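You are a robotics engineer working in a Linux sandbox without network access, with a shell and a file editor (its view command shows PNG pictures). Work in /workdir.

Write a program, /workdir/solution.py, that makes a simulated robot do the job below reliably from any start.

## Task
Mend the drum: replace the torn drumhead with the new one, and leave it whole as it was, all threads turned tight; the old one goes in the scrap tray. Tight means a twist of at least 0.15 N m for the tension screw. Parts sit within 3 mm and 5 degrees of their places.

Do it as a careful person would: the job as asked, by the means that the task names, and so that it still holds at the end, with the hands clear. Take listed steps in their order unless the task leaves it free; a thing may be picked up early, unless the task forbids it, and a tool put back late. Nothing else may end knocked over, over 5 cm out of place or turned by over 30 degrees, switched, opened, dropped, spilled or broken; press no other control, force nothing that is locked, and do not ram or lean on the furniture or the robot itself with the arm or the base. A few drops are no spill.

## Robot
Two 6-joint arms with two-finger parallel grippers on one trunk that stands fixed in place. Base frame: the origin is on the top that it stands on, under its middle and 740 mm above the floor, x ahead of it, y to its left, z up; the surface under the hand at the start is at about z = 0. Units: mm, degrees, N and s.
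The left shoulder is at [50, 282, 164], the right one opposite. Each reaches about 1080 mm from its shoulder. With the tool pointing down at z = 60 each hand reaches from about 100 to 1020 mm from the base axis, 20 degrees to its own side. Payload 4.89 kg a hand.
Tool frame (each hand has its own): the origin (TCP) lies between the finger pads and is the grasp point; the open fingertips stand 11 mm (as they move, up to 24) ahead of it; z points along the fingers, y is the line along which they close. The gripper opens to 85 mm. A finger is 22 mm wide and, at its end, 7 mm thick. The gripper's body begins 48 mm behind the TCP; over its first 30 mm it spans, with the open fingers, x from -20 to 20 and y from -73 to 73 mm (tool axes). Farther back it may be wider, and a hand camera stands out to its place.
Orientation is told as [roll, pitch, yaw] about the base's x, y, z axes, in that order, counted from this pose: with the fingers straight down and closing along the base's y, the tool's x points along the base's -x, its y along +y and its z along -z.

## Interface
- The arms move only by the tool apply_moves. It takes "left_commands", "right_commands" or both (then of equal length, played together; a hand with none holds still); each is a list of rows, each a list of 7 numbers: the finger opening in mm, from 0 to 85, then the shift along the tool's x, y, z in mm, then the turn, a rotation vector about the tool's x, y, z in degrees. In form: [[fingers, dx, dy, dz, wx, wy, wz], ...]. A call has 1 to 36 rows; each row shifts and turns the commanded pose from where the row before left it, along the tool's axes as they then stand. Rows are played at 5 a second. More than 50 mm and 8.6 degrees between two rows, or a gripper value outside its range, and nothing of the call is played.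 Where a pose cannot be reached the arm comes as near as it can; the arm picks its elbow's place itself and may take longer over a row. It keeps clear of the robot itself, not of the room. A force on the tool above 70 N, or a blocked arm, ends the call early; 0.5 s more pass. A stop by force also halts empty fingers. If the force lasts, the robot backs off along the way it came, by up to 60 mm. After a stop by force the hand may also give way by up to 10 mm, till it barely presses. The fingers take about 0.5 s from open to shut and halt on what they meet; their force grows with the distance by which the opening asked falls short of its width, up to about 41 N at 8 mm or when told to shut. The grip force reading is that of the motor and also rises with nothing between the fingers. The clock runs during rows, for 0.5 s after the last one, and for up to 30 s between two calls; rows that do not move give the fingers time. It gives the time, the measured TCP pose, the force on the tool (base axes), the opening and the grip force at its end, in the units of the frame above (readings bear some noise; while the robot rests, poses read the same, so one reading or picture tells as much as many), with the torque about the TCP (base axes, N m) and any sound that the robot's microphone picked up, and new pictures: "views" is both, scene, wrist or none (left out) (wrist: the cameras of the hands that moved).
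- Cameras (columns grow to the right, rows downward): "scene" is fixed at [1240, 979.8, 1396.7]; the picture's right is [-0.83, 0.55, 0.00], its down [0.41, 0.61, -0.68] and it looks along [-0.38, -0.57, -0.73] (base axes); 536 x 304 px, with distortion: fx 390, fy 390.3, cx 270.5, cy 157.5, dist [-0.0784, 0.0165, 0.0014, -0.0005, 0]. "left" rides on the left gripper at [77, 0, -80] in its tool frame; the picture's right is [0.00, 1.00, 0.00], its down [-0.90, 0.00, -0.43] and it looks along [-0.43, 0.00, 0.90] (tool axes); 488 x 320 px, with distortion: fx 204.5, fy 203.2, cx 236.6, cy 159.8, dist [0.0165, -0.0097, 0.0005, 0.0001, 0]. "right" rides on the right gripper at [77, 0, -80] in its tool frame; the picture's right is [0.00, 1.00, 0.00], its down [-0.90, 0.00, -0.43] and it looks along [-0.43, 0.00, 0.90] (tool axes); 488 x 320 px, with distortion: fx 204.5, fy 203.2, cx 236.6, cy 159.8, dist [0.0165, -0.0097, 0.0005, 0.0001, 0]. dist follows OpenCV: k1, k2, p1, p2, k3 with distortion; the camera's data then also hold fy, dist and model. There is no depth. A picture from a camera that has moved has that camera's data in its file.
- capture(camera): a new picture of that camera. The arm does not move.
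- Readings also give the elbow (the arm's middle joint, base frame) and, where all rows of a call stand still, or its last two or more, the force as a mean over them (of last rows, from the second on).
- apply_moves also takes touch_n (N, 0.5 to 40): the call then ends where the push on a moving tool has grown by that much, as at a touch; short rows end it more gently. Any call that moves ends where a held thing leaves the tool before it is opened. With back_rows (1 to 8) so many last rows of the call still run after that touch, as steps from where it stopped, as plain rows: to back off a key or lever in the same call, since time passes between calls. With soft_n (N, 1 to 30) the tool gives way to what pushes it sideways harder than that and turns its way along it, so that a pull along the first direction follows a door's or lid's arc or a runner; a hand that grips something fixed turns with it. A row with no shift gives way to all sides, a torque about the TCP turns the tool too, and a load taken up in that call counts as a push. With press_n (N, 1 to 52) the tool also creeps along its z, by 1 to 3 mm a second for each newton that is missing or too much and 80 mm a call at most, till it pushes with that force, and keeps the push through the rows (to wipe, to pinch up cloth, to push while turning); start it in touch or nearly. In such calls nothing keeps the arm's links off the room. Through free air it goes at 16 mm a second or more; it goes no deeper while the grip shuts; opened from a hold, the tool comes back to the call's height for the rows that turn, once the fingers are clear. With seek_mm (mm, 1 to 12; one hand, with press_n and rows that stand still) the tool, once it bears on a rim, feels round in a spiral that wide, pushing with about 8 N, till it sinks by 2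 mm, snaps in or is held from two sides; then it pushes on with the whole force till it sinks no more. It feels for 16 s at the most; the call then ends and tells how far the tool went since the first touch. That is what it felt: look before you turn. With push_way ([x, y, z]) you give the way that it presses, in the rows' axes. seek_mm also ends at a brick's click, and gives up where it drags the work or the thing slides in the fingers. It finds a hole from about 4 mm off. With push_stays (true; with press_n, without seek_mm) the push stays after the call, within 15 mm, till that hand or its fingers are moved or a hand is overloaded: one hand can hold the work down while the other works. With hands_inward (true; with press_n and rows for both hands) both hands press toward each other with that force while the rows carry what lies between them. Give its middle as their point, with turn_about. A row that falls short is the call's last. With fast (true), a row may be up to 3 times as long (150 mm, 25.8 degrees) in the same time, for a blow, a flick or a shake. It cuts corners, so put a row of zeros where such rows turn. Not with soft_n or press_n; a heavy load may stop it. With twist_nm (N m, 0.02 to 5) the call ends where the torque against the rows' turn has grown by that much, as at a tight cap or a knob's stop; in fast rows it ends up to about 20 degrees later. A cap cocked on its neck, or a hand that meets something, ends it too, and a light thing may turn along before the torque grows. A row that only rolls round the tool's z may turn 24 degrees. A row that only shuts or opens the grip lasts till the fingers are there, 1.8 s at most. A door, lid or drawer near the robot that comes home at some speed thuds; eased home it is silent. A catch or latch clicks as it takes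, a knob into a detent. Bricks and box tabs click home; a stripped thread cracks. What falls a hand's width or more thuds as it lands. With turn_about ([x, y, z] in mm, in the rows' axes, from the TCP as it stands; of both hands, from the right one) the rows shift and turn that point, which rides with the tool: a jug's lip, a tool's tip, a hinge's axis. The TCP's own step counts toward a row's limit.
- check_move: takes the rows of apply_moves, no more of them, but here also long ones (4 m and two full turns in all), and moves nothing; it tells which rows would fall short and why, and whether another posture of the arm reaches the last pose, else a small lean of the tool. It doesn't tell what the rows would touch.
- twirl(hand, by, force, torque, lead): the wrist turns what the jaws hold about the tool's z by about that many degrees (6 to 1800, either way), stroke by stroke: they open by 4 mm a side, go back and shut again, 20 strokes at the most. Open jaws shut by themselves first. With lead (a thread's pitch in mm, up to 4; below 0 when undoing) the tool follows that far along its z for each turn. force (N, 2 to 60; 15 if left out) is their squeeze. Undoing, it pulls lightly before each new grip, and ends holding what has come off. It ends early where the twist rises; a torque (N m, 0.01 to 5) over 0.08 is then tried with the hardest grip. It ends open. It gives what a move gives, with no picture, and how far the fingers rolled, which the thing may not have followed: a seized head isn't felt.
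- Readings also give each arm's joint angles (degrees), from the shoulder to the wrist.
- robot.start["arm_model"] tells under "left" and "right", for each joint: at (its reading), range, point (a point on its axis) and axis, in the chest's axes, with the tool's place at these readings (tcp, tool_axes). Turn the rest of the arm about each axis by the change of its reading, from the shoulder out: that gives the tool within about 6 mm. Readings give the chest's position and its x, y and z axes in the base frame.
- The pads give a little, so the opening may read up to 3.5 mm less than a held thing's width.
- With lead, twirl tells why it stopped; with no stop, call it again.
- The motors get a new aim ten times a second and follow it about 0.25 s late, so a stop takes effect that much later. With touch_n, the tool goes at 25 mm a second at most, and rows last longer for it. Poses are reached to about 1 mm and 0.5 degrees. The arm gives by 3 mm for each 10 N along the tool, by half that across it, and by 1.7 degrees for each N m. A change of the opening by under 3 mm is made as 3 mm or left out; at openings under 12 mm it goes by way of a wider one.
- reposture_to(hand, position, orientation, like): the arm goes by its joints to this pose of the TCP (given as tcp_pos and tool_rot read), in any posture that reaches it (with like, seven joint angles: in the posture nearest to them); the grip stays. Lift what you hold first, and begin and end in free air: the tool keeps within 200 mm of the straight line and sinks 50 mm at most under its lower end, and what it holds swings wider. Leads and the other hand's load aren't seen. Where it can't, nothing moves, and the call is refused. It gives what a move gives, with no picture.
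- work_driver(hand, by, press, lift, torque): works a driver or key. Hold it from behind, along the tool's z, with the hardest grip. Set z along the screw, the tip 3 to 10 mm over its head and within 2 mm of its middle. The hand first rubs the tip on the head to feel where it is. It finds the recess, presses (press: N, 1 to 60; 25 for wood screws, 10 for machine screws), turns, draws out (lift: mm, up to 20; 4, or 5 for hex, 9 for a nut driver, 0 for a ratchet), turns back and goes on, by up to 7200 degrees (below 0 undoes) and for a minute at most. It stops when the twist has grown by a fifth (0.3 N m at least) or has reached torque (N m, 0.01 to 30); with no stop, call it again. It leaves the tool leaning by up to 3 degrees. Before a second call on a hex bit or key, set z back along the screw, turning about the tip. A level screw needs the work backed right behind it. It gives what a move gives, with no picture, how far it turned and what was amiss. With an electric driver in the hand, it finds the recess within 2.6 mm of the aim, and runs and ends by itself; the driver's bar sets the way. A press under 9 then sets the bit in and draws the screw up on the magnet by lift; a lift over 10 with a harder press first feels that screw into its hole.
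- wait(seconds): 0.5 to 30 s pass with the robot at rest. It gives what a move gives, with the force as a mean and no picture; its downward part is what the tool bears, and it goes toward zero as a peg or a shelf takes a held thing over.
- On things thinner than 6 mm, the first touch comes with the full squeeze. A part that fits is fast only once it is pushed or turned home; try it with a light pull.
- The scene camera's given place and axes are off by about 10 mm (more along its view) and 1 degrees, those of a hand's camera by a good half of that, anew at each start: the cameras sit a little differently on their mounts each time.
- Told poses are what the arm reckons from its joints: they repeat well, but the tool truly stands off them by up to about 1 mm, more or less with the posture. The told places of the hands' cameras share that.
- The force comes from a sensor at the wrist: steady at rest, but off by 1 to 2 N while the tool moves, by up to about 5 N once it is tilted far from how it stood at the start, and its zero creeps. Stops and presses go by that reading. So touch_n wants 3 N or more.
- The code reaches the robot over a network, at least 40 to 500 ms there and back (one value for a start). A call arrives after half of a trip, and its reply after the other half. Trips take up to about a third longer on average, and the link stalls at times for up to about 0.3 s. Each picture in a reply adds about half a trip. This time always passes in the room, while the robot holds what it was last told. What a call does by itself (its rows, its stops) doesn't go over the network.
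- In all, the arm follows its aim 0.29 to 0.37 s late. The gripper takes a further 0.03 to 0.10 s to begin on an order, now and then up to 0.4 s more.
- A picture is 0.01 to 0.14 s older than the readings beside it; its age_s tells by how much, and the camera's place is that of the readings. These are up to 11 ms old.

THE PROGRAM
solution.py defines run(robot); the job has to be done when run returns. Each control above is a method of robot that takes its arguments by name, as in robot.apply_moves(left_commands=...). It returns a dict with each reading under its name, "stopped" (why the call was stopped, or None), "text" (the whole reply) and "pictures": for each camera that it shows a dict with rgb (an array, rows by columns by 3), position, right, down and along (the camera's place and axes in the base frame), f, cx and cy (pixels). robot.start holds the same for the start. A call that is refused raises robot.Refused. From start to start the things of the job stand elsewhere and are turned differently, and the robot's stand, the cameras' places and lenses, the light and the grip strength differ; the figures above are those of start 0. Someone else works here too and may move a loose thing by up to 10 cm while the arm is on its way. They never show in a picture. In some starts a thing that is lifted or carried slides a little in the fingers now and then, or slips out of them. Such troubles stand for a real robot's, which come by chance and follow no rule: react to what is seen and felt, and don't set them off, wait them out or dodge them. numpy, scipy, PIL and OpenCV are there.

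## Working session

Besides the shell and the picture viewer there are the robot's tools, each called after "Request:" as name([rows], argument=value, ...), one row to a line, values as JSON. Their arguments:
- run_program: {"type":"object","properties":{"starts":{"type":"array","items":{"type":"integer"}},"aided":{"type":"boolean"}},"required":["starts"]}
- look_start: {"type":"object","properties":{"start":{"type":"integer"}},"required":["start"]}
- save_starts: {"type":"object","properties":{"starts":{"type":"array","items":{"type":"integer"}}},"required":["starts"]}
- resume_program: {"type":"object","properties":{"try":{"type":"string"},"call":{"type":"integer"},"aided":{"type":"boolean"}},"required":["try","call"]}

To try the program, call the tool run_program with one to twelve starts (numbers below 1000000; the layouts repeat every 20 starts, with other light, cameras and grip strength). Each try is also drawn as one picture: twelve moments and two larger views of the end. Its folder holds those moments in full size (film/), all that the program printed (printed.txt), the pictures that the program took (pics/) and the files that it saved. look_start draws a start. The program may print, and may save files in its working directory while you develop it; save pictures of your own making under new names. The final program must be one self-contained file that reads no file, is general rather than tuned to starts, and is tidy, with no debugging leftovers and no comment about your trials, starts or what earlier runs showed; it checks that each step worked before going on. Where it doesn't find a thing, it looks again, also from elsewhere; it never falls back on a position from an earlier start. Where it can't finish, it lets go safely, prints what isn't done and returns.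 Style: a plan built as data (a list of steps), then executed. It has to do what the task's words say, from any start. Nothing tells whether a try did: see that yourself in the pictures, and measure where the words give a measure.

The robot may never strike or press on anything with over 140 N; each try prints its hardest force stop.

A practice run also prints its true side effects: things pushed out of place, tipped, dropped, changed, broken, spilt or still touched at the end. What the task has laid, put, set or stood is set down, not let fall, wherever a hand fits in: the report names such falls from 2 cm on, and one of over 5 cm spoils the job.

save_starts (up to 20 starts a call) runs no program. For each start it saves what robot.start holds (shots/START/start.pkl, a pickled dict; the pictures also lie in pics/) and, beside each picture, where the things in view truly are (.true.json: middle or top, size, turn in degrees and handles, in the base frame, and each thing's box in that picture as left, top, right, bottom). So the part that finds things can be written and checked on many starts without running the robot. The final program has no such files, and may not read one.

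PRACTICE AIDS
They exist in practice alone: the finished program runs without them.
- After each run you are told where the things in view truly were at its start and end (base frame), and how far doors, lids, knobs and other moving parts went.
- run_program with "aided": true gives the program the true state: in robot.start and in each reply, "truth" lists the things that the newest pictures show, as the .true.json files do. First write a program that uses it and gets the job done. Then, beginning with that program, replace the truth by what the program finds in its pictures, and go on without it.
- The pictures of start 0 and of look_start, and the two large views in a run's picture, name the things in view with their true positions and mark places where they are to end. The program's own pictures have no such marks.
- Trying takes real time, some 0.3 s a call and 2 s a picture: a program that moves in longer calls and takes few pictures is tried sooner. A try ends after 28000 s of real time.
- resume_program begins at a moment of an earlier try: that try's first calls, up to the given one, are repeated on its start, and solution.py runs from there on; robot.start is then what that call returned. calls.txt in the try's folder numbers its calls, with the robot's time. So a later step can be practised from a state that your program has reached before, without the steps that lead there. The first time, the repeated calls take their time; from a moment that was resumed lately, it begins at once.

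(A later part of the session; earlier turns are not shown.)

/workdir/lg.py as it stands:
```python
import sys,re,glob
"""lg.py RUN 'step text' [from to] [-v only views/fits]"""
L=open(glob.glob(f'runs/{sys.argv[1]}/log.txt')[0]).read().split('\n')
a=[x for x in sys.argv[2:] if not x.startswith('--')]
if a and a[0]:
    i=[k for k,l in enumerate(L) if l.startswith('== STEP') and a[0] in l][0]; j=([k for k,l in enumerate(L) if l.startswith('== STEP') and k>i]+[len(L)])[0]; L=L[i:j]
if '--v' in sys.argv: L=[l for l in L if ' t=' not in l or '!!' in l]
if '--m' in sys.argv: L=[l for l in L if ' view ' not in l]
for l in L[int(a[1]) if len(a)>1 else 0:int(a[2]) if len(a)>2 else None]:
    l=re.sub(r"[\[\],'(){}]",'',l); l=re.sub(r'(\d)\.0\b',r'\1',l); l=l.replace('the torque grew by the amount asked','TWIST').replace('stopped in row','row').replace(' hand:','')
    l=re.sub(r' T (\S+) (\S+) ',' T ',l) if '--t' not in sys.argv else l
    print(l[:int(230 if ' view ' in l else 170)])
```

Request:
resume_program(try="018_start0", call=371, aided=true)

```text
start 0: the program ran to its end; ended at 891 s after 22 calls; force stops 0; side effects: tom thumb screw0 is still touched; picture: runs/019_start0/film.png
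truly, at the start (base frame, mm): small drum middle [576.0, -76.0, 50.0], turned 91.0 degrees; new drumhead middle [446.0, -312.0, 40.0], turned 84.0 degrees; drum hoop middle [576.0, -76.0, 102.0], turned 91.0 degrees; tension screw middle [506.0, -9.0, 94.0], turned 91.0 degrees; tension screw middle [509.0, -145.0, 94.0], turned 91.0 degrees; tension screw middle [645.0, -142.0, 94.0], turned 91.0 degrees; tension screw middle [642.0, -6.0, 94.0], turned 91.0 degrees; torn drumhead middle [576.0, -76.0, 92.0], turned 91.0 degrees; scrap tray top [468.0, 286.0, 5.0], turned 83.0 degrees; scrap tray middle [468.0, 286.0, 14.0], turned 83.0 degrees; screw stand middle [466.0, 64.0, 23.0], turned 81.0 degrees; drumhead stand middle [446.0, -312.0, 24.0], turned 84.0 degrees
truly, at the end (base frame, mm): small drum middle [565.0, -63.0, 50.0], turned 90.0 degrees; new drumhead middle [564.0, -63.0, 92.0], turned 105.0 degrees; drum hoop middle [565.0, -63.0, 102.0], turned 90.0 degrees; tension screw middle [497.0, 4.0, 100.0], turned 176.0 degrees; tension screw middle [537.0, 55.0, 41.0], turned -54.0 degrees; tension screw middle [633.0, -131.0, 95.0], turned 48.0 degrees; tension screw middle [489.0, 63.0, 41.0], turned -62.0 degrees; torn drumhead middle [466.0, 288.0, 14.0], turned 100.0 degrees; scrap tray top [468.0, 286.0, 5.0], turned 83.0 degrees; screw stand middle [466.0, 66.0, 23.0], turned 81.0 degrees; drum leaflet middle [200.0, -75.0, 133.0], turned 90.0 degrees; scrap tray middle [468.0, 286.0, 14.0], turned 83.0 degrees; drumhead stand middle [446.0, -312.0, 24.0], turned 84.0 degrees
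```

```bash
cd /workdir; ls; ls src dev runs | head -120; cat runs/019_start0/out.txt; python lg.py 019_start0 | tail -60
```

```text
dev
final.py
lg.py
mk.sh
pics
runs
shots
solution.py
src
start0
tools_view.py
v
dev:
cam.py
e1.py
e10.py
e11.py
e12.py
e13.py
e14.py
e15.py
e2.py
e3.py
e4.py
e5.py
e6.py
e7.py
e8.py
e9.py
kin.py
kin2.py
lib0.py
lib1.py
mounts.pkl
mounts2.pkl
s1.py
s2.py
s3.py
s4.py
s5.py
v1.py
v2.py
v3.py
v4.py
v5.py
v6.py
v7.py
vis.py

runs:
002_start1
003_start0
004_start0
005_start0
006_start0
007_start0
007_start8
008_start0
008_start7
009_start0
010_start1
010_start10
010_start11
010_start13
010_start17
010_start18
010_start19
010_start3
010_start5
010_start6
010_start8
010_start9
011_start0
012_start0
013_start0
014_start0
015_start0
016_start0
017_start0
018_start0
018_start1
018_start23
018_start8
019_start0

src:
a_core.py
b_plan.py
c_vision.py
d_shapes.py
dev.py
e_bench.py
f_job.py
[0, 0] touch 172.2 [([507.9, -3.9, 148.3], [-0.7, -1.0, 6.3], ['the left tool went since the first touch: [0.8, 2.2, -24.0]', 'stopped in row 2 (left hand): it sank and bears again, or is held from two sides; the commanded pose is now the measured one'], 860.3)] pull 0.9 [([575.0, -74.0, 50.0], 91.0, 0), ([575.0, -72.0, 102.0], 90.0, 0), ([508.0, -4.0, 106.0], 1)]
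[2, 0] touch 145.4 [([498.6, 2.1, 139.5], [0.2, -1.4, 7.8], ['the left tool went since the first touch: [-9.9, 8.2, -1.0]'], 885.2)] pull 0.2 [([569.0, -66.0, 53.0], 91.0, 2), ([567.0, -64.0, 105.0], 90.0, 2), ([499.0, 2.0, 99.0], 2)]
stuck [ 4.96500000e+02  4.80000000e+00  1.39800000e+02 -4.41162596e-01
  7.33138082e-02  1.43999302e+02]
#1 t=850.7 l 506.8 -6.1 181.7 0 0 129.2 F 0.2 -0.2 0.7 T 0 o 24.4 40.7 
#2 t=852 l 506.8 -6.1 181.7 0.1 0 129.2 F 0.13 -0.43 0.64 T 0 o 24.4 40.7 
#3 t=853.4 l 507 -6.2 172.2 0.1 0 129.2 F -0.1 -1.2 2.8 T 0 o 24.4 40.7 touch_n: 4 row 1 left TOUCH
#4 t=860.3 l 507.9 -3.9 148.3 -0.3 0.3 129.1 F -0.68 -1.01 6.32 T 0.01 o 24 40.9 press_n: 8 seek_mm: 5 !! the left tool went since the first touch: 0.8 2.2 -24 !! row 2 l
#6 t=861.3 l 507.9 -3.9 151.9 -0.3 0.4 129.1 F 0.1 -0.3 -0.2 T -0.01 o 24 41.5 
#7 t=862.7 l 507.9 -4 151.9 -0.3 0.4 129.1 F -0.28 -0.38 -0.26 T -0.01 o 24 40.3 
#8 t=863.6 l 507.9 -4.1 148.3 -0.3 0.4 129.1 F -0.4 -0.6 0.7 T 0 o 24 40.5 
#9 t=864.5 l 508.6 -3.2 148.2 0.2 0.5 144.5 F -0.3 -0.9 1.3 T 0 o 24 41  !! left hand out of reach approached as far as the arm can: row 1 row 1: joint 6 at its end 1 is 
#10 t=866.6 l 508.2 -3 181.6 0.2 0.5 144.4 F -0.2 -0.7 0.5 T -0.02 o 24 41 touch_n: 4
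#11 t=867.5 l 508.2 -3.2 181.3 -0.3 0.4 129.4 F -0.5 -0.9 0.1 T -0.01 o 24 40.7 
#12 t=868.5 l 509.7 -5.1 182.7 0.3 0.1 129 F -0.2 -1.1 0.1 T 0 o 24 40.8 
#13 t=869.4 l 509.9 -6.5 182.1 0.3 0.1 129 F -0.4 -0.3 -0.3 T -0.01 o 24 40.4 
#14 t=870.8 l 510 -6.4 182.1 0.3 0.1 129 F -0.21 -0.41 0.03 T 0 o 24 40.7 
#15 t=873.2 l 509.5 -6.8 145.4 0.4 0 129 F -0.2 -0.3 0 T 0 o 24 40.4 touch_n: 4 row 1 left TOUCH
#16 t=885.2 l 498.6 2.1 139.5 0 0.7 125.5 F 0.25 -1.43 7.85 T -0.01 o 24 41.1 press_n: 8 seek_mm: 5 !! the left tool went since the first touch: -9.9 8.2 -1
#18 t=886.3 l 497.8 2.7 140.3 0 0.3 125.5 F 5.3 -5.6 -0.4 T 0 o 24 41.3 
#19 t=887.6 l 497.7 2.8 140.3 0 0.3 125.6 F 5.17 -5.42 -0.17 T 0.01 o 24 40.7 
#20 t=888.6 l 497.7 2.7 140.3 0 0.3 125.6 F 2.1 -2.9 8.6 T 0.01 o 24 40.3 
#21 t=889.6 l 496.5 3.7 139.7 0.5 0.2 144 F -4.1 -6.1 9.8 T -0.34 o 24.8 40.3 
#22 t=890.7 l 496.5 4.8 139.8 0.4 0.2 144 F -1.5 3 0.9 T -0.1 o 24.8 40.3 touch_n: 4 row 1 left TOUCH
```

```bash
cd /workdir; cat src/a_core.py src/b_plan.py
```

```text
"""Mend the drum: swap the torn head for the new one and turn the tension screws tight.

Units are mm, degrees, N and N m, in the robot's base frame. A tool pose is the six numbers
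(x, y, z, tilt about x, tilt about y, yaw); a thing's place is (x, y, yaw).
"""
import itertools

import cv2
import numpy as np
from scipy import ndimage, optimize
from scipy.spatial.transform import Rotation

UP = np.array([0.0, 0.0, 1.0])
TOOL_DOWN = np.diag([-1.0, 1.0, -1.0])


class Trouble(Exception):
    """A step did not work out."""


# ---------------------------------------------------------------- geometry

def heading(angle):
    a = np.radians(angle)
    return np.stack([np.cos(a), np.sin(a), np.zeros_like(a)], axis=-1)


def bearing(v):
    return np.degrees(np.arctan2(v[1], v[0]))


def wrap(angle, period=360.0):
    return (angle + period / 2) % period - period / 2


def at(place, z):
    return np.array([place[0], place[1], z], float)


def apart(a, b):
    return float(np.hypot(a[0] - b[0], a[1] - b[1]))


def turned(vector):
    return cv2.Rodrigues(np.radians(np.asarray(vector, float)))[0]


def spot(place, local):
    """Where a point of a thing lies on the table."""
    return at(place, 0) + turned([0, 0, place[2]]) @ local


def pose(point, yaw, tilt=(0.0, 0.0)):
    return np.array([*point, tilt[0], tilt[1], yaw], float)


def axes(p):
    return turned([p[3], p[4], 0]) @ turned([0, 0, p[5]]) @ TOOL_DOWN


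def pose_from(point, rot, near_yaw):
    swing = np.cross(-UP, rot[:, 2])
    sine = np.linalg.norm(swing)
    swing *= np.degrees(np.arctan2(sine, -rot[2, 2])) / max(sine, 1e-9)
    yaw = bearing((turned(-swing) @ rot @ TOOL_DOWN)[:, 0])
    return pose(point, near_yaw + wrap(yaw - near_yaw), swing)


def raised(p, z):
    return np.array([p[0], p[1], z, *p[3:]], float)


def between(a, b, step, turn=8.2):
    """Poses that lead from a to b in steps no longer than asked."""
    n = int(np.ceil(max(np.linalg.norm(b[:3] - a[:3]) / step, np.linalg.norm(b[3:] - a[3:]) / turn, 1)))
    return [a + (b - a) * (i + 1) / n for i in range(n)]


# ---------------------------------------------------------------- the robot

class Arm:
    """One arm: its readings and the pose it was last told to take."""

    def __init__(self, rig, name, side):
        self.rig, self.name, self.side = rig, name, side
        self.base = np.array([60.0, -420.0 * side, 164.0])
        self.aim = self.pose
        self.grip = min(85.0, self.opening)
        self.load = np.zeros((0, 3))

    def read(self, key):
        return self.rig.reply[f"{self.name}_{key}"]

    @property
    def pose(self):
        joints = self.read("joint angles")
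        rot = Rotation.from_euler("xyz", self.read("tool_rot"), degrees=True).as_matrix() @ TOOL_DOWN
        return pose_from(self.read("tcp_pos"), rot, self.side * (joints[0] - joints[6]))

    @property
    def opening(self):
        return self.read("opening")

    @property
    def force(self):
        return np.array(self.rig.reply.get(f"{self.name}_mean force", self.read("contact_force")), float)

    @property
    def twist(self):
        return self.read("torque")[2]

    def mid_yaw(self, point):
        """The yaw at which the last joint stands in the middle of its range."""
        reach = max(apart(point, self.base), 135.0)
        return bearing(np.asarray(point)[:3] - self.base) - self.side * np.degrees(np.arcsin(134 / reach))

    def fit(self, p, period=360.0):
        """The same pose, with the yaw that suits the last joint best."""
        mid = self.mid_yaw(p[:3] - 242 * axes(p)[:, 2])
        return np.array([*p[:5], mid + wrap(p[5] - mid, period)])

    def rows(self, poses, grip):
        rows, last = [], self.aim
        for p in poses:
            frame = axes(last)
            turn = Rotation.from_matrix(frame.T @ axes(p)).as_rotvec(degrees=True)
            rows.append([float(v) for v in (grip, *(frame.T @ (p[:3] - last[:3])), *np.round(turn, 6))])
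            last = p
        return rows

    def go(self, *targets, grip=None, step=45.0, **options):
        poses = []
        for target in targets:
            poses += between(poses[-1] if poses else self.aim, np.asarray(target, float), step)
        return self.rig.play({self: poses}, {self: grip}, **options)

    def shift(self, vector, **options):
        return self.go(self.aim + [*vector, 0, 0, 0], **options)

    def roll(self, yaw, **options):
        target = np.array([*self.aim[:5], yaw])
        return self.rig.play({self: between(self.aim, target, 45.0, 23.5)}, **options)

    def fingers(self, grip, rows=2):
        return self.rig.play({self: [self.aim] * rows}, {self: grip})

    def rest(self):
        """Stand still for a moment and give the mean force."""
        self.rig.play({self: [self.aim] * 3})
        return self.force

    def trust_readings(self, share=0.5):
        self.aim = self.aim + share * (self.pose - self.aim)

    def settle(self, target):
        """Take out what is left between the measured pose and a target."""
        for _ in range(3):
            miss = target - self.pose
            if np.abs(miss[:3]).max() < 0.6 and np.abs(miss[3:]).max() < 0.35:
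                break
            self.go(self.aim + 0.8 * miss)
        self.aim = np.array(target, float)


class Rig:
    """Both arms, and the calls that move them."""

    def __init__(self, robot):
        self.robot, self.reply = robot, robot.start
        self.left, self.right = Arm(self, "left", -1), Arm(self, "right", 1)
        self.arms = (self.left, self.right)

    def other(self, arm):
        return self.left if arm is self.right else self.right

    def together(self, targets, step=45.0, **options):
        count = max(len(between(arm.aim, p, step)) for arm, p in targets.items())
        return self.play({arm: np.linspace(arm.aim, p, count + 1)[1:] for arm, p in targets.items()}, **options)

    def play(self, paths, grips=None, **options):
        """Take each arm through its poses, one a row. False if the move was cut short."""
        length = max(len(poses) for poses in paths.values())
        paths = {arm: list(poses) + [poses[-1]] * (length - len(poses)) for arm, poses in paths.items()}
        for arm, grip in (grips or {}).items():
            arm.grip = arm.grip if grip is None else grip
        for start in range(0, length, 36):
            part = {arm: poses[start:start + 36] for arm, poses in paths.items()}
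            rows = {f"{arm.name}_commands": arm.rows(poses, arm.grip) for arm, poses in part.items()}
            self.reply = self.robot.apply_moves(**rows, **options)
            cut = bool(self.reply["stopped"]) or any(w in self.reply["text"] for w in ("out of reach", "measured one"))
            for arm, poses in part.items():
                arm.aim = arm.pose if cut else poses[-1]
            if cut:
                return False
        return True


# ---------------------------------------------------------------- keeping the arms clear

LEAFLET_TOP = (-45.0, 265.0)
LEAFLET_PLATES = ((96.0, 210.0), (-96.0, 170.0))
HEAD_RADIUS = 85.0
PAD_HALF = 11.0
FINGERTIP = 23.3
CLASP_OPENING = 22.0
CARRY_HEIGHT = 135.0


def limbs(arm, p):
    """The arm at a pose as a row of balls (middles, radii), or None where it does not reach."""
    rot = axes(p)
    tcp, along = p[:3], rot[:, 2]
    wrist = tcp - 242 * along
    if apart(wrist, arm.base) < 200 or abs(p[5] - arm.mid_yaw(wrist)) > 168:
        return None
    ahead = heading(arm.mid_yaw(wrist))
    inward = arm.side * np.cross(UP, ahead)
    link = arm.side * np.cross(along, inward)
    link /= np.linalg.norm(link)
    span = wrist - 100 * link - 134 * inward - arm.base
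    reach = np.linalg.norm(span)
    if not 150 < reach < 795:
        return None
    rise = np.arctan2(span[2], span @ ahead) + np.arccos((425**2 + reach**2 - 392**2) / (850 * reach))
    upper = np.cos(rise) * ahead + np.sin(rise) * UP
    base, elbow, hand = arm.base, arm.base + 425 * upper, arm.base + span
    parts = [
        (base + 98 * inward, base + 138 * inward, 60, 3),
        (base + 138 * inward, base + 138 * inward + 400 * upper, 53, 21),
        (elbow + 27 * inward, elbow + 147 * inward, 55, 4),
        (elbow + 7 * inward, hand + 7 * inward, 40, 14),
        (hand - 13 * inward, hand + 127 * inward, 42, 6),
        (wrist - 110 * link, wrist + 10 * link, 42, 6),
        (wrist - 20 * along, tcp - 90 * along, 45, 8),
        (tcp + rot @ [45, 0, -85], tcp + rot @ [77, 0, -85], 25, 3),
        (tcp + rot @ [0, -35, -55], tcp + rot @ [0, 35, -55], 22, 4),
    ] + [(tcp + rot @ point, tcp, 20, 1) for point in arm.load]
    return (np.vstack([np.linspace(a, b, n) for a, b, _, n in parts]),
            np.concatenate([np.full(n, float(r)) for _, _, r, n in parts]))


def off_leaflet(points, leaflet):
    """How far points are from the leaflet's board and from the prop behind it."""
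    front, side = heading(leaflet[2]), heading(leaflet[2] + 90)
    top = at(leaflet, LEAFLET_TOP[1]) + LEAFLET_TOP[0] * front
    gaps = []
    for foot, half_width in LEAFLET_PLATES:
        slope = at(leaflet, 0) + foot * front - top
        d = points - top
        nearest = (np.clip(d @ slope / (slope @ slope), 0, 1)[:, None] * slope
                   + np.clip(d @ side, -half_width, half_width)[:, None] * side)
        gaps.append(np.linalg.norm(d - nearest, axis=1))
    return np.min(gaps, axis=0)


def room_around(body, places):
    """The least gap between an arm and the leaflet or the drum."""
    if body is None:
        return -100.0
    points, radii = body
    sideways = np.linalg.norm(points[:, :2] - places["drum"][:2], axis=1) - 104
    off_drum = np.hypot(np.maximum(sideways, 0), np.maximum(points[:, 2] - 100, 0))
    return float((np.minimum(off_leaflet(points, places["leaflet"]), off_drum) - radii).min())


def room_between(a, b):
    if a is None or b is None:
        return -100.0
    return float((np.linalg.norm(a[0][:, None] - b[0][None], axis=2) - a[1][:, None] - b[1][None]).min())


def clasp_pose(arm, middle, rim_z, line, slant, gap=0.0):
    """The pose in which the side of a hand's fingers meets a drumhead's rim.

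    The left hand stands in the direction `line` from the head's middle and the right one opposite.
    A slant is (roll about that line, lean away from the head, the tool's yaw from that line).
    """
    roll, lean, twist = slant
    out = -arm.side * heading(line)
    rot = turned(roll * heading(line)) @ turned(lean * np.cross(UP, out)) @ axes(pose([0, 0, 0], line + twist))
    height = rim_z + (1.0 if lean > 0 else 8.0 if lean < 0 else 4.5)
    overlap = (4.0 if lean > 0 else 6.5 if lean < 0 else 3.0) + 18 * abs(np.sin(np.radians(roll)))
    touch = at(middle, height) + (np.sqrt(HEAD_RADIUS**2 - PAD_HALF**2) + gap) * out
    point = touch - rot @ [-np.sign(out @ rot[:, 0]) * PAD_HALF, 0, FINGERTIP - overlap]
    return pose_from(point, rot, line + twist)


def plan_clasp(arms, places, source, target, slants, squarely=None):
    """Choose how two hands carry a drumhead between two points (x, y, height of its rim).

    Gives the line through the hands at the source and at the target, and each hand's slant. With
    `squarely`, the line at the target lies at that angle or at a right angle to it.
    """
    lines = np.arange(30.0, 211.0, 10.0) + (squarely or 0) % 10
    shares = np.linspace(0, 1, 4)
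    stations = [(source, 8.0), *((at(source + s * (target - source), CARRY_HEIGHT), 0.0) for s in shares), (target, 5.0)]
    room = np.full((len(stations), len(lines), len(slants[0]), len(slants[1])), -100.0)
    for (i, (point, gap)), (j, angle) in itertools.product(enumerate(stations), enumerate(lines)):
        bodies = [[limbs(arm, clasp_pose(arm, point, point[2], angle, slant, gap)) for slant in choice]
                  for arm, choice in zip(arms, slants)]
        left, right = ([room_around(body, places) for body in row] for row in bodies)
        for a, b in np.argwhere(np.minimum.outer(left, right) > 0):
            room[i, j, a, b] = min(left[a], right[b], room_between(bodies[0][a], bodies[1][b]) - 5, 20.0)
    effort = np.add.outer(*(np.abs(np.array(choice)[:, :2]) @ [0.12, 0.1] for choice in slants))
    options = []
    for first, last in itertools.product(range(len(lines)), repeat=2):
        if squarely is None or abs(wrap(lines[last] - squarely, 90)) < 1:
            along = np.round(first + np.r_[0, shares, 1] * (last - first)).astype(int)
            least = room[range(len(stations)), along].min(axis=0)
            a, b = np.unravel_index(np.argmax(least - effort), least.shape)
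            merit = least[a, b] - effort[a, b] - 0.1 * abs(last - first)
            options.append((merit, least[a, b], lines[first], lines[last], slants[0][a], slants[1][b]))
    _, least, first, last, *chosen = max(options)
    if least < 2:
        raise Trouble("the hands have no room to carry the drumhead")
    return first, last, dict(zip(arms, chosen))
```

```bash
cd /workdir; cat src/c_vision.py src/d_shapes.py
```

```text
# ---------------------------------------------------------------- seeing

FINGER_ROW = 178


class Shape:
    """The edges of a thing as points with their directions, and the upright round walls that hide some."""

    def __init__(self, points=(), tangents=(), walls=(), period=0.0):
        self.points = np.reshape(points, (-1, 3)).astype(float)
        self.tangents = np.reshape(tangents, (-1, 3)).astype(float)
        self.walls = np.reshape(walls, (-1, 5)).astype(float)
        self.period = period

    def __add__(self, other):
        return Shape(np.vstack([self.points, other.points]), np.vstack([self.tangents, other.tangents]),
                     np.vstack([self.walls, other.walls]), max(self.period, other.period))

    def put(self, place, lift=0.0):
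        rot, shift = turned([0, 0, place[2]]), at(place, lift)
        walls = self.walls.copy()
        walls[:, :2] = walls[:, :2] @ rot[:2, :2].T + shift[:2]
        walls[:, 3:] += lift
        return Shape(self.points @ rot.T + shift, self.tangents @ rot.T, walls, self.period)

    def repeating(self, period):
        return Shape(self.points, self.tangents, self.walls, period)


def ring(radius, z, middle=(0.0, 0.0), count=None):
    angles = np.linspace(0, 360, count or int(np.clip(1.3 * radius, 16, 64)), endpoint=False)
    return Shape(at(middle, z) + radius * heading(angles), heading(angles + 90))


def wall(radius, low, high, middle=(0.0, 0.0)):
    return Shape(walls=[middle[0], middle[1], radius, low, high])


def line(a, b, step=8.0):
    a, b = np.array(a, float), np.array(b, float)
    length = np.linalg.norm(b - a)
    share = np.linspace(2.5 / length, 1 - 2.5 / length, int(length / step) + 2)[:, None]
    return Shape(a + share * (b - a), np.tile((b - a) / length, (len(share), 1)))


def oblong(half_x, half_y, z):
    corners = [(half_x * i, half_y * j, z) for i, j in ((1, 1), (-1, 1), (-1, -1), (1, -1))]
    return sum((line(corners[k - 1], corners[k]) for k in range(4)), Shape())


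class View:
    """One picture of a hand's camera. `mount` corrects the camera's told place and axes."""

    def __init__(self, picture, mount):
        self.picture, self.mount = picture, mount
        self.rgb = cv2.GaussianBlur(picture["rgb"].astype(np.float32), (0, 0), 0.7)
        self.slopes = [cv2.Sobel(self.rgb, cv2.CV_32F, *d, scale=1 / 8) for d in ((1, 0), (0, 1))]
        self.faint = 1.5 + 0.03 * float(np.median(self.rgb[:FINGER_ROW]))

    def camera(self, mount=None):
        mount = self.mount if mount is None else mount
        told = np.array([self.picture[k] for k in ("right", "down", "along")], float)
        return np.array(self.picture["position"], float) + mount[:3] @ told, turned(mount[3:]) @ told

    def project(self, points, mount=None):
        """Pixels of points in the base frame; far outside the picture for what the lens does not take in."""
        position, rot = self.camera(mount)
        local = (points - position) @ rot.T
        x, y = np.moveaxis(local[..., :2] / np.maximum(local[..., 2:], 1e-3), -1, 0)
        r2 = np.minimum(x * x + y * y, 2.5)
        k1, k2, p1, p2, k3 = self.picture.get("dist", np.zeros(5))
        radial = 1 + r2 * (k1 + r2 * (k2 + r2 * k3))
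        u = x * radial + 2 * p1 * x * y + p2 * (r2 + 2 * x * x)
        v = y * radial + 2 * p2 * x * y + p1 * (r2 + 2 * y * y)
        pixels = np.stack([self.picture["f"] * u + self.picture["cx"],
                           self.picture.get("fy", self.picture["f"]) * v + self.picture["cy"]], axis=-1)
        return np.where(r2[..., None] < 2.5, pixels, -1e3)

    def covers(self, pixels, margin=3):
        u, v = pixels[..., 0], pixels[..., 1]
        return (u > margin) & (u < self.rgb.shape[1] - 1 - margin) & (v > margin) & (v < FINGER_ROW)

    def unhidden(self, shape):
        """Which points of a shape are not behind one of its walls."""
        ray = self.camera()[0] - shape.points
        free = np.ones(len(ray), bool)
        a = np.maximum((ray[:, :2] ** 2).sum(1), 1e-9)
        for x, y, radius, low, high in shape.walls:
            d = shape.points[:, :2] - [x, y]
            b = (d * ray[:, :2]).sum(1)
            square = b * b - a * ((d * d).sum(1) - radius**2)
            for sign in (-1, 1):
                z = shape.points[:, 2] + ray[:, 2] * (-b + sign * np.sqrt(np.maximum(square, 0))) / a
                free &= ~((square > 0) & (z > shape.points[:, 2] + 0.5) & (z > low) & (z < high))
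        return free

    def sees(self, shape):
        return self.unhidden(shape) & self.covers(self.project(shape.points))

    def edges(self, shape, chosen):
        """How strongly the picture changes across and along the shape's edges, in units of a faint edge."""
        pixels = self.project(shape.points[chosen])
        along = self.project(shape.points[chosen] + shape.tangents[chosen]) - pixels
        along /= np.maximum(np.linalg.norm(along, axis=1, keepdims=True), 1e-6)
        gx, gy = (cv2.remap(s, pixels[None].astype(np.float32), None, cv2.INTER_CUBIC)[0] for s in self.slopes)
        across = ((gx * along[:, 1:] - gy * along[:, :1]) ** 2).mean(1)
        lengthwise = ((gx * along[:, :1] + gy * along[:, 1:]) ** 2).mean(1)
        return across / self.faint**2, lengthwise / self.faint**2

    def colours(self, points):
        pixels = self.project(points)
        pixels = pixels[self.covers(pixels)]
        return self.rgb[np.round(pixels[:, 1]).astype(int), np.round(pixels[:, 0]).astype(int)]

    def from_above(self, xs, ys, z):
        """The picture as if it showed the plane at height z, and which part of that plane it covers."""
        pixels = self.project(np.stack(np.broadcast_arrays(xs[:, None], ys[None], float(z)), axis=-1))
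        flat = cv2.remap(self.rgb, pixels.astype(np.float32), None, cv2.INTER_LINEAR, borderMode=cv2.BORDER_REPLICATE)
        return flat, self.covers(pixels)


def guesses(view, shape, near, reach, count=4):
    """The places within reach of a given one at which a shape's edges fit a picture best."""
    cell = 2.5 if reach < 200 else 3.5
    span = np.linalg.norm(shape.points[:, :2], axis=1).max()
    pad = int(span / cell) + 2
    xs, ys = (np.arange(a - reach - pad * cell, a + reach + pad * cell, cell) for a in near[:2])
    fields = {}
    for z in set(shape.points[:, 2]):
        flat, covered = view.from_above(xs, ys, z)
        gx, gy = (cv2.Sobel(flat, cv2.CV_32F, *d, scale=1 / 8) for d in ((0, 1), (1, 0)))
        xx, yy, xy = (gx * gx).mean(2), (gy * gy).mean(2), (gx * gy).mean(2)
        weight = covered / (xx + yy + view.faint**2)
        fields[z] = ((yy - xx) * weight).astype(np.float32), (-2 * xy * weight).astype(np.float32), covered
    size = len(xs) - 2 * pad, len(ys) - 2 * pad
    best, best_yaw = np.zeros(size), np.zeros(size)
    for yaw in near[2] - shape.period / 2 + np.arange(0, max(shape.period, 1), np.degrees(1.6 * cell / span)):
        spun = shape.put([0, 0, yaw])
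        doubled = 2 * np.arctan2(spun.tangents[:, 1], spun.tangents[:, 0])
        total, seen = np.zeros(size, np.float32), np.zeros(size, np.float32)
        for (i, j), z, angle in zip(np.round(spun.points[:, :2] / cell).astype(int) + pad, shape.points[:, 2], doubled):
            cosine, sine, covered = (f[i:i + size[0], j:j + size[1]] for f in fields[z])
            total += float(np.cos(angle)) * cosine + float(np.sin(angle)) * sine
            seen += covered
        score = total / np.maximum(seen, 0.7 * len(doubled))
        best_yaw[score > best] = yaw
        best = np.maximum(best, score)
    peaks = np.argwhere((best == ndimage.maximum_filter(best, 9)) & (best > 0.1))
    peaks = sorted(peaks, key=lambda ij: -best[tuple(ij)])[:count]
    return [np.array([xs[i + pad], ys[j + pad], best_yaw[i, j]]) for i, j in peaks]


def match(views, shape, place, lift=0.0):
    """How well a shape at a place agrees with pictures (0 to 1), and the share of it that they cover."""
    placed = shape.put(place, lift)
    scores, covered = [], np.zeros(len(shape.points), bool)
    for view in views:
        chosen = view.sees(placed)
        covered |= view.covers(view.project(placed.points))
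        if chosen.any():
            across, lengthwise = view.edges(placed, chosen)
            scores.append((across - lengthwise) / (across + lengthwise + 1))
    return (float(np.concatenate(scores).mean()) if scores else 0.0), float(covered.mean())


def refine(views, shape, place, lift=0.0, free_height=False):
    """Slide a shape onto the edges in the pictures. Gives its place and how much higher it lies."""
    state = np.array([*place, lift], float)
    free = [0, 1] + [2] * (shape.period > 0) + [3] * free_height
    unit = np.array([1.0, 1.0, np.degrees(1 / np.linalg.norm(shape.points[:, :2], axis=1).max()), 2.0])[free]
    for reach in (2.0, 0.6):
        chosen = [(view, view.sees(shape.put(state, state[3]))) for view in views]
        chosen = [(view, mask) for view, mask in chosen if mask.any()]

        def misfit(change):
            trial = state.copy()
            trial[free] += change * unit
            placed = shape.put(trial, trial[3])
            return -sum(np.log1p(view.edges(placed, mask)[0]).sum() for view, mask in chosen)

        corners = reach * np.vstack([np.zeros(len(free)), np.eye(len(free))])
        options = dict(initial_simplex=corners, xatol=0.03, fatol=1.0, maxfev=300)
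        state[free] += optimize.minimize(misfit, corners[0], method="Nelder-Mead", options=options).x * unit
    return state[:3], state[3]


def merit(fit):
    return fit[0] * min(fit[1] / 0.6, 1.0)


def search(view, shape, near, reach, lift=0.0):
    """The best fit of a shape in a picture within reach of a place: (agreement, share covered, place)."""
    found = [(0.0, 0.0, near)]
    for guess in guesses(view, shape.put([0, 0, 0], lift), near, reach):
        place = refine([view], shape, guess, lift)[0]
        found.append((*match([view], shape, place, lift), place))
    return max(found, key=merit)


def calibrate(views, marks, starts):
    """Find how a camera sits on its mount. Gives the typical miss in pixels.

    A mark is (shape, height); starts[v, m] is about where picture v shows mark m.
    """
    mount, heights = views[0].mount, np.array([z for _, z in marks], float)
    for _ in range(3):
        seen = []
        for (v, m), start in starts.items():
            shape, z = marks[m]
            if match([views[v]], shape, start, z)[1] == 1:
                place = refine([views[v]], shape, start, z)[0]
                if match([views[v]], shape, place, z)[0] > 0.5:
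                    seen.append((v, m, place, views[v].project(at(place, z))))
        spots = np.array([np.median([s[2][:2] for s in seen if s[1] == m] or [(0, 0)], axis=0) for m in range(len(marks))])

        def errors(x):
            points = np.c_[x[6:].reshape(-1, 2), heights]
            pixels = [view.project(points, x[:6]) for view in views]
            return np.concatenate([pixels[v][m] - pixel for v, m, _, pixel in seen] + [x[:3] / 30, x[3:6] / 3])

        solution = optimize.least_squares(errors, np.r_[mount, spots.ravel()], loss="soft_l1", f_scale=0.3, max_nfev=40)
        mount[:], spots = solution.x[:6], solution.x[6:].reshape(-1, 2)
        starts = {(v, m): at(spots[m], 0) for v in range(len(views)) for m in {s[1] for s in seen}}
    return float(np.median(np.abs(solution.fun))) if len(seen) >= 14 else np.inf


# ---------------------------------------------------------------- what the things look like

LUGS = 96.0 * heading(90.0 * np.arange(4))
HOLES = np.array([[x, 0.0, 0.0] for x in (-70.0, -23.3, 23.3, 70.0)])
HOOP_WALL = 82.0
SCREW_TOP, LOOSE_TOP, PARKED_TOP, TUBE_TOP = 127.0, 133.5, 75.0, 45.0
RIM_ON_DRUM, RIM_ON_STAND, RIM_IN_TRAY, HOOP_ON_DRUM, SKIN = 83.0, 31.0, 5.0, 92.0, 19.0


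def several(shape, spots, lift=0.0):
    return sum((shape.put(at(point, 0), lift) for point in spots), Shape())


SCREW = ring(12, 0, count=24) + wall(12, -14, 0)
TUBE = ring(3.9, 0, count=12) + ring(10.25, 0, count=20)
EAR = ring(8.7, 5, count=20) + ring(4.6, 5, count=12)
LUG_TOPS = several(ring(6, 0, count=20), LUGS, 72)
DOT = ring(20.5, SKIN, count=48)
HEAD = ring(78.5, SKIN - 1) + ring(85, 6) + wall(78, 0, SKIN - 1) + wall(84.5, 0, 6)
SHELL = ring(76, 100) + ring(70, 100) + wall(75, 0, 100)
HOOP_RINGS = ring(84.3, 21) + ring(80, 21) + wall(84, 0, 21)
HOOP = (HOOP_RINGS + several(EAR, LUGS)).repeating(90)
PLATE = oblong(95.3, 25.3, 3).repeating(180)
TRAY = oblong(102.3, 102.3, 27).repeating(90)
LEAFLET_FOOT = line((94, -210, 2), (94, 210, 2))
LEAFLET = LEAFLET_FOOT + line((96, 210, 0), (40, 210, 105), 3) + line((96, -210, 0), (40, -210, 105), 3)
MARKS = {
    "drum": [(SCREW, SCREW_TOP, lug) for lug in LUGS],
    "stand": [(TUBE, TUBE_TOP, hole) for hole in HOLES],
    "new head": [(DOT.put([0, 0, 0], -SKIN), RIM_ON_STAND + SKIN, np.zeros(3))],
}


def find_leaflet(views):
    """The place of the leaflet that stands between the arms: first its foot, then its side edges."""
    def best(shape, places):
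        return np.array(max(places, key=lambda place: np.prod(match(views, shape, place))), float)

    y = np.mean([view.picture["position"][1] for view in views]) / 2
    foot = best(LEAFLET_FOOT, itertools.product(np.arange(130, 280, 3), [y], np.arange(-9, 10, 1.5)))
    return best(LEAFLET, [foot + s * heading(foot[2] + 90) for s in np.arange(-400, 400, 2)])


def gaps_on_table(point, places):
    """How far a point of the table is from each thing's footprint, the arms' feet and the table's edges."""
    def box(place, half_x, half_y):
        local = np.abs(turned([0, 0, -place[2]]) @ at(point[:2] - place[:2], 0))[:2] - [half_x, half_y]
        return np.linalg.norm(np.maximum(local, 0)) + min(local.max(), 0)

    return {
        "drum": apart(point, places["drum"]) - 104,
        "new head": apart(point, places["new head"]) - 127,
        "stand": box(places["stand"], 95, 25),
        "tray": box(places["tray"], 103, 103),
        "leaflet": box(places["leaflet"], 96, 210),
        "arms": apart([point[0], abs(point[1])], [60, 420]) - 100,
        "edges": min(720 - point[0], 590 - abs(point[1] - places["leaflet"][1])),
    }
```

```bash
cd /workdir; cat src/e_bench.py src/dev.py mk.sh lg.py
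```

```text
# ---------------------------------------------------------------- getting about and looking

TRAVEL_HEIGHT = 230.0
CAMERA_OUT, CAMERA_UP = 77.0, 80.0
GUARD = 5.0
AGREES = {"drum": 0.48, "new head": 0.65, "stand": 0.5, "tray": 0.62, "hoop": 0.48, "old head": 0.5}


class Bench(Rig):
    """The robot together with what it has seen of the table."""

    def __init__(self, robot):
        super().__init__(robot)
        self.places = {}
        self.mounts = {arm: np.zeros(6) for arm in self.arms}

    def room(self, arm, p):
        return room_around(limbs(arm, p), self.places)

    def travel(self, arm, target, grip=None):
        """Take a hand up and across until it stands over a target, clear of all that is on the table."""
        start, end = (raised(p, max(p[2], TRAVEL_HEIGHT)) for p in (arm.aim, target))
        other = limbs(self.other(arm), self.other(arm).aim)

        def room(*corners):
            poses = [p for a, b in zip(corners, corners[1:]) for p in between(a, b, 45.0, 20.0)]
            bodies = [limbs(arm, p) for p in poses]
            return min(min(room_around(body, self.places), room_between(body, other)) for body in bodies)

        middle = (start + end) / 2
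        back = np.r_[heading(bearing(arm.base - middle[:3])), 0, 0, 0]
        ways = [[start, end]] + [[start, raised(middle + pull * back, middle[2] + rise), end]
                                 for rise, pull in ((80, 0), (60, 80), (150, 80), (150, 180))]
        enough = min(15.0, room(start, start), room(end, end)) - 2
        way = max(ways, key=lambda corners: min(room(*corners), enough))
        if room(*way) < 0:
            raise Trouble(f"the {arm.name} arm has no clear way")
        if grip is not None and arm.aim[2] < TRAVEL_HEIGHT - 1:
            arm.go(start)
        if not arm.go(*way, grip=grip):
            raise Trouble(f"the {arm.name} arm was stopped on its way")
        arm.trust_readings()

    def stow(self, arm):
        home = pose([340, 20 - 308 * arm.side, 400], 0)
        if np.abs(arm.aim - home).max() > 20:
            self.travel(arm, home)

    def approach(self, arm, target, grip=None):
        """Travel to a target and come down to it, stopping at any touch."""
        self.travel(arm, target, grip)
        if not arm.go(target, touch_n=GUARD):
            raise Trouble(f"the {arm.name} hand met something on its way down")
        arm.settle(target)

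    def view(self, arm):
        return View(self.robot.capture(camera=arm.name)["pictures"][arm.name], self.mounts[arm])

    def look(self, arm, point, height, yaw=None):
        """A picture from about that height with a point in the middle of what the fingers leave free."""
        yaw = arm.aim[5] if yaw is None else yaw
        ahead = CAMERA_OUT - (height + CAMERA_UP - point[2]) * np.tan(np.radians(10))
        back = heading(bearing(arm.base - point))
        for pull, turn in itertools.product((0, 30, 70, 130), (0, 45, -45, 90, -90, 135, -135, 180)):
            viewpoint = arm.fit(pose(at(point, height) + ahead * heading(yaw + turn) + pull * back, yaw + turn))
            if self.room(arm, viewpoint) > 12:
                self.travel(arm, viewpoint)
                return self.view(arm)
        raise Trouble(f"the {arm.name} hand cannot get a view")

    def find(self, arm, name, shape, yaw=None):
        """Measure where a thing is, looking from higher up and from other sides if need be. Gives the picture."""
        top = shape.points[:, 2].max()
        span = np.linalg.norm(shape.points[:, :2], axis=1).max()
        yaw = arm.aim[5] if yaw is None else yaw
        misses = 0
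        for _ in range(7):
            known = self.places[name]
            height = max(TRAVEL_HEIGHT, top + 2.4 * span - CAMERA_UP) + 120 * (misses % 2)
            view = self.look(arm, at(known, top), height, yaw + 70 * (misses // 2))
            fit = search(view, shape, known, 150)
            if merit(fit) < AGREES[name]:
                misses += 1
                continue
            self.places[name], misses = fit[2], 0
            if apart(fit[2], known) < 20 and view.picture["position"][2] < height + CAMERA_UP + 20:
                return view
        raise Trouble(f"the {name} was not found")

# ---- development hooks
import pickle, time, traceback
TRUTH={}
class Spy:
    def __init__(s,robot):
        s.r=robot; s.start=robot.start; s.Refused=robot.Refused; s.n=0; s.last=robot.start; s.note(robot.start); s.log=open('log.txt','w'); s.k=0
    def note(s,r):
        new={}
        for t in r.get('truth') or []:
            if 'centre' in t: new.setdefault(t['name'],[]).append(t)
        TRUTH.update(new)
    def say(s,*a): print(*a,file=s.log,flush=True)
    def apply_moves(s,**k):
        L=s.last=s.r.apply_moves(**k); s.n+=1
        ex=[l.replace('the force on the tool changed by as much as was asked','TOUCH').split('; the commanded')[0][:200] for l in L['text'].split('\n') if not l.startswith(('left_','right_','chest','time')) and 'joints allow' not in l and 'so far' not in l]
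        for h in('left','right'):
            if h+'_commands' in k:
                s.say(f"#{s.n} t={L['time_s']} {h[0]}",L[h+'_tcp_pos'],L[h+'_tool_rot'],'F',L.get(h+'_mean force',L[h+'_contact_force']),'T',L[h+'_torque'],'o',L[h+'_opening'],L[h+'_grasp_force'],{a:b for a,b in k.items() if 'commands' not in a} or '',*[('!! ' if 'TOUCH' not in e and 'torque grew' not in e else '')+e for e in ex])
        return L
    def capture(s,camera):
        r=s.r.capture(camera=camera); s.n+=1; s.note(r); s.pic=r
        return r
def r1(a): return np.round(np.asarray(a,float),1).tolist()
_view=Bench.view
def view(self,arm):
    v=_view(self,arm); S=self.robot; name=f'v{S.n:04d}{arm.name[0]}'
    state={k:getattr(self,k,None) for k in('screws','hole_of','hoop','old_head','new_head','places','hold')}
    pickle.dump(dict(pic=v.picture,truth=S.pic.get('truth'),mount=v.mount.copy(),state=state,aim=arm.aim,pose=arm.pose,step=getattr(S,'step','')),open(name+'.pkl','wb'))
    S.say(f'#{S.n} view',name,[(t['name'].split()[-1][-4:] if 'head' not in t['name'] else t['name'][:3],t['centre'],t['yaw'],t['tilt']) for t in S.pic.get('truth') or [] if 'centre' in t and 'leaf' not in t['name'] and t['name']!='drumhead stand'])
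    return v
Bench.view=view
_search=search
def search(view,shape,near,reach,lift=0.0):
    f=_search(view,shape,near,reach,lift)
    if reach in(10,150): SPY.say('   fit',reach,round(f[0],2),round(f[1],2),r1(f[2]),'was',r1(near))
    return f
_cal=calibrate
def calibrate(views,marks,starts):
    r=_cal(views,marks,starts); SPY.say('   calibrated',round(r,2),r1(views[0].mount),len(starts)); return r
_pc=plan_clasp
def plan_clasp(*a,**k):
    r=_pc(*a,**k); SPY.say('   clasp',r[0],r[1],list(r[2].values())); return r
_attempt=attempt
def attempt(job,name,action,*a):
    S=job.robot; S.step=name; S.say('== STEP',name,'call',S.n,{k:r1(v) for k,v in job.places.items()} if 'reach' in name else '')
    pickle.dump(dict(n=S.n,state={k:(getattr(v,'name',v) if k=='holder' else v) for k,v in job.__dict__.items() if k not in('robot','reply','left','right','arms','mounts')},mounts=[job.mounts[x] for x in job.arms]),open('state_'+name.replace(' ','_')+'.pkl','wb'))
    def act(job,*a):
        try: action(job,*a)
        except Exception as e: S.say('!! TROUBLE',repr(e)); raise
    return _attempt(job,name,act,*a)
_run=run
def run(robot):
    global SPY
    SPY=Spy(robot); t0=time.process_time()
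    try: _run(SPY)
    except Exception: traceback.print_exc(); SPY.say('!! CRASH',traceback.format_exc())
    print('time',SPY.last['time_s'],'calls',SPY.n,'cpu',round(time.process_time()-t0))
#!/bin/sh
cd /workdir; cat src/[a-z]_*.py > final.py; cat final.py "$@" > solution.py; python -c "import solution"
import sys,re,glob
"""lg.py RUN 'step text' [from to] [-v only views/fits]"""
L=open(glob.glob(f'runs/{sys.argv[1]}/log.txt')[0]).read().split('\n')
a=[x for x in sys.argv[2:] if not x.startswith('--')]
if a and a[0]:
    i=[k for k,l in enumerate(L) if l.startswith('== STEP') and a[0] in l][0]; j=([k for k,l in enumerate(L) if l.startswith('== STEP') and k>i]+[len(L)])[0]; L=L[i:j]
if '--v' in sys.argv: L=[l for l in L if ' t=' not in l or '!!' in l]
if '--m' in sys.argv: L=[l for l in L if ' view ' not in l]
for l in L[int(a[1]) if len(a)>1 else 0:int(a[2]) if len(a)>2 else None]:
    l=re.sub(r"[\[\],'(){}]",'',l); l=re.sub(r'(\d)\.0\b',r'\1',l); l=l.replace('the torque grew by the amount asked','TWIST').replace('stopped in row','row').replace(' hand:','')
    l=re.sub(r' T (\S+) (\S+) ',' T ',l) if '--t' not in sys.argv else l
    print(l[:int(230 if ' view ' in l else 170)])
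```

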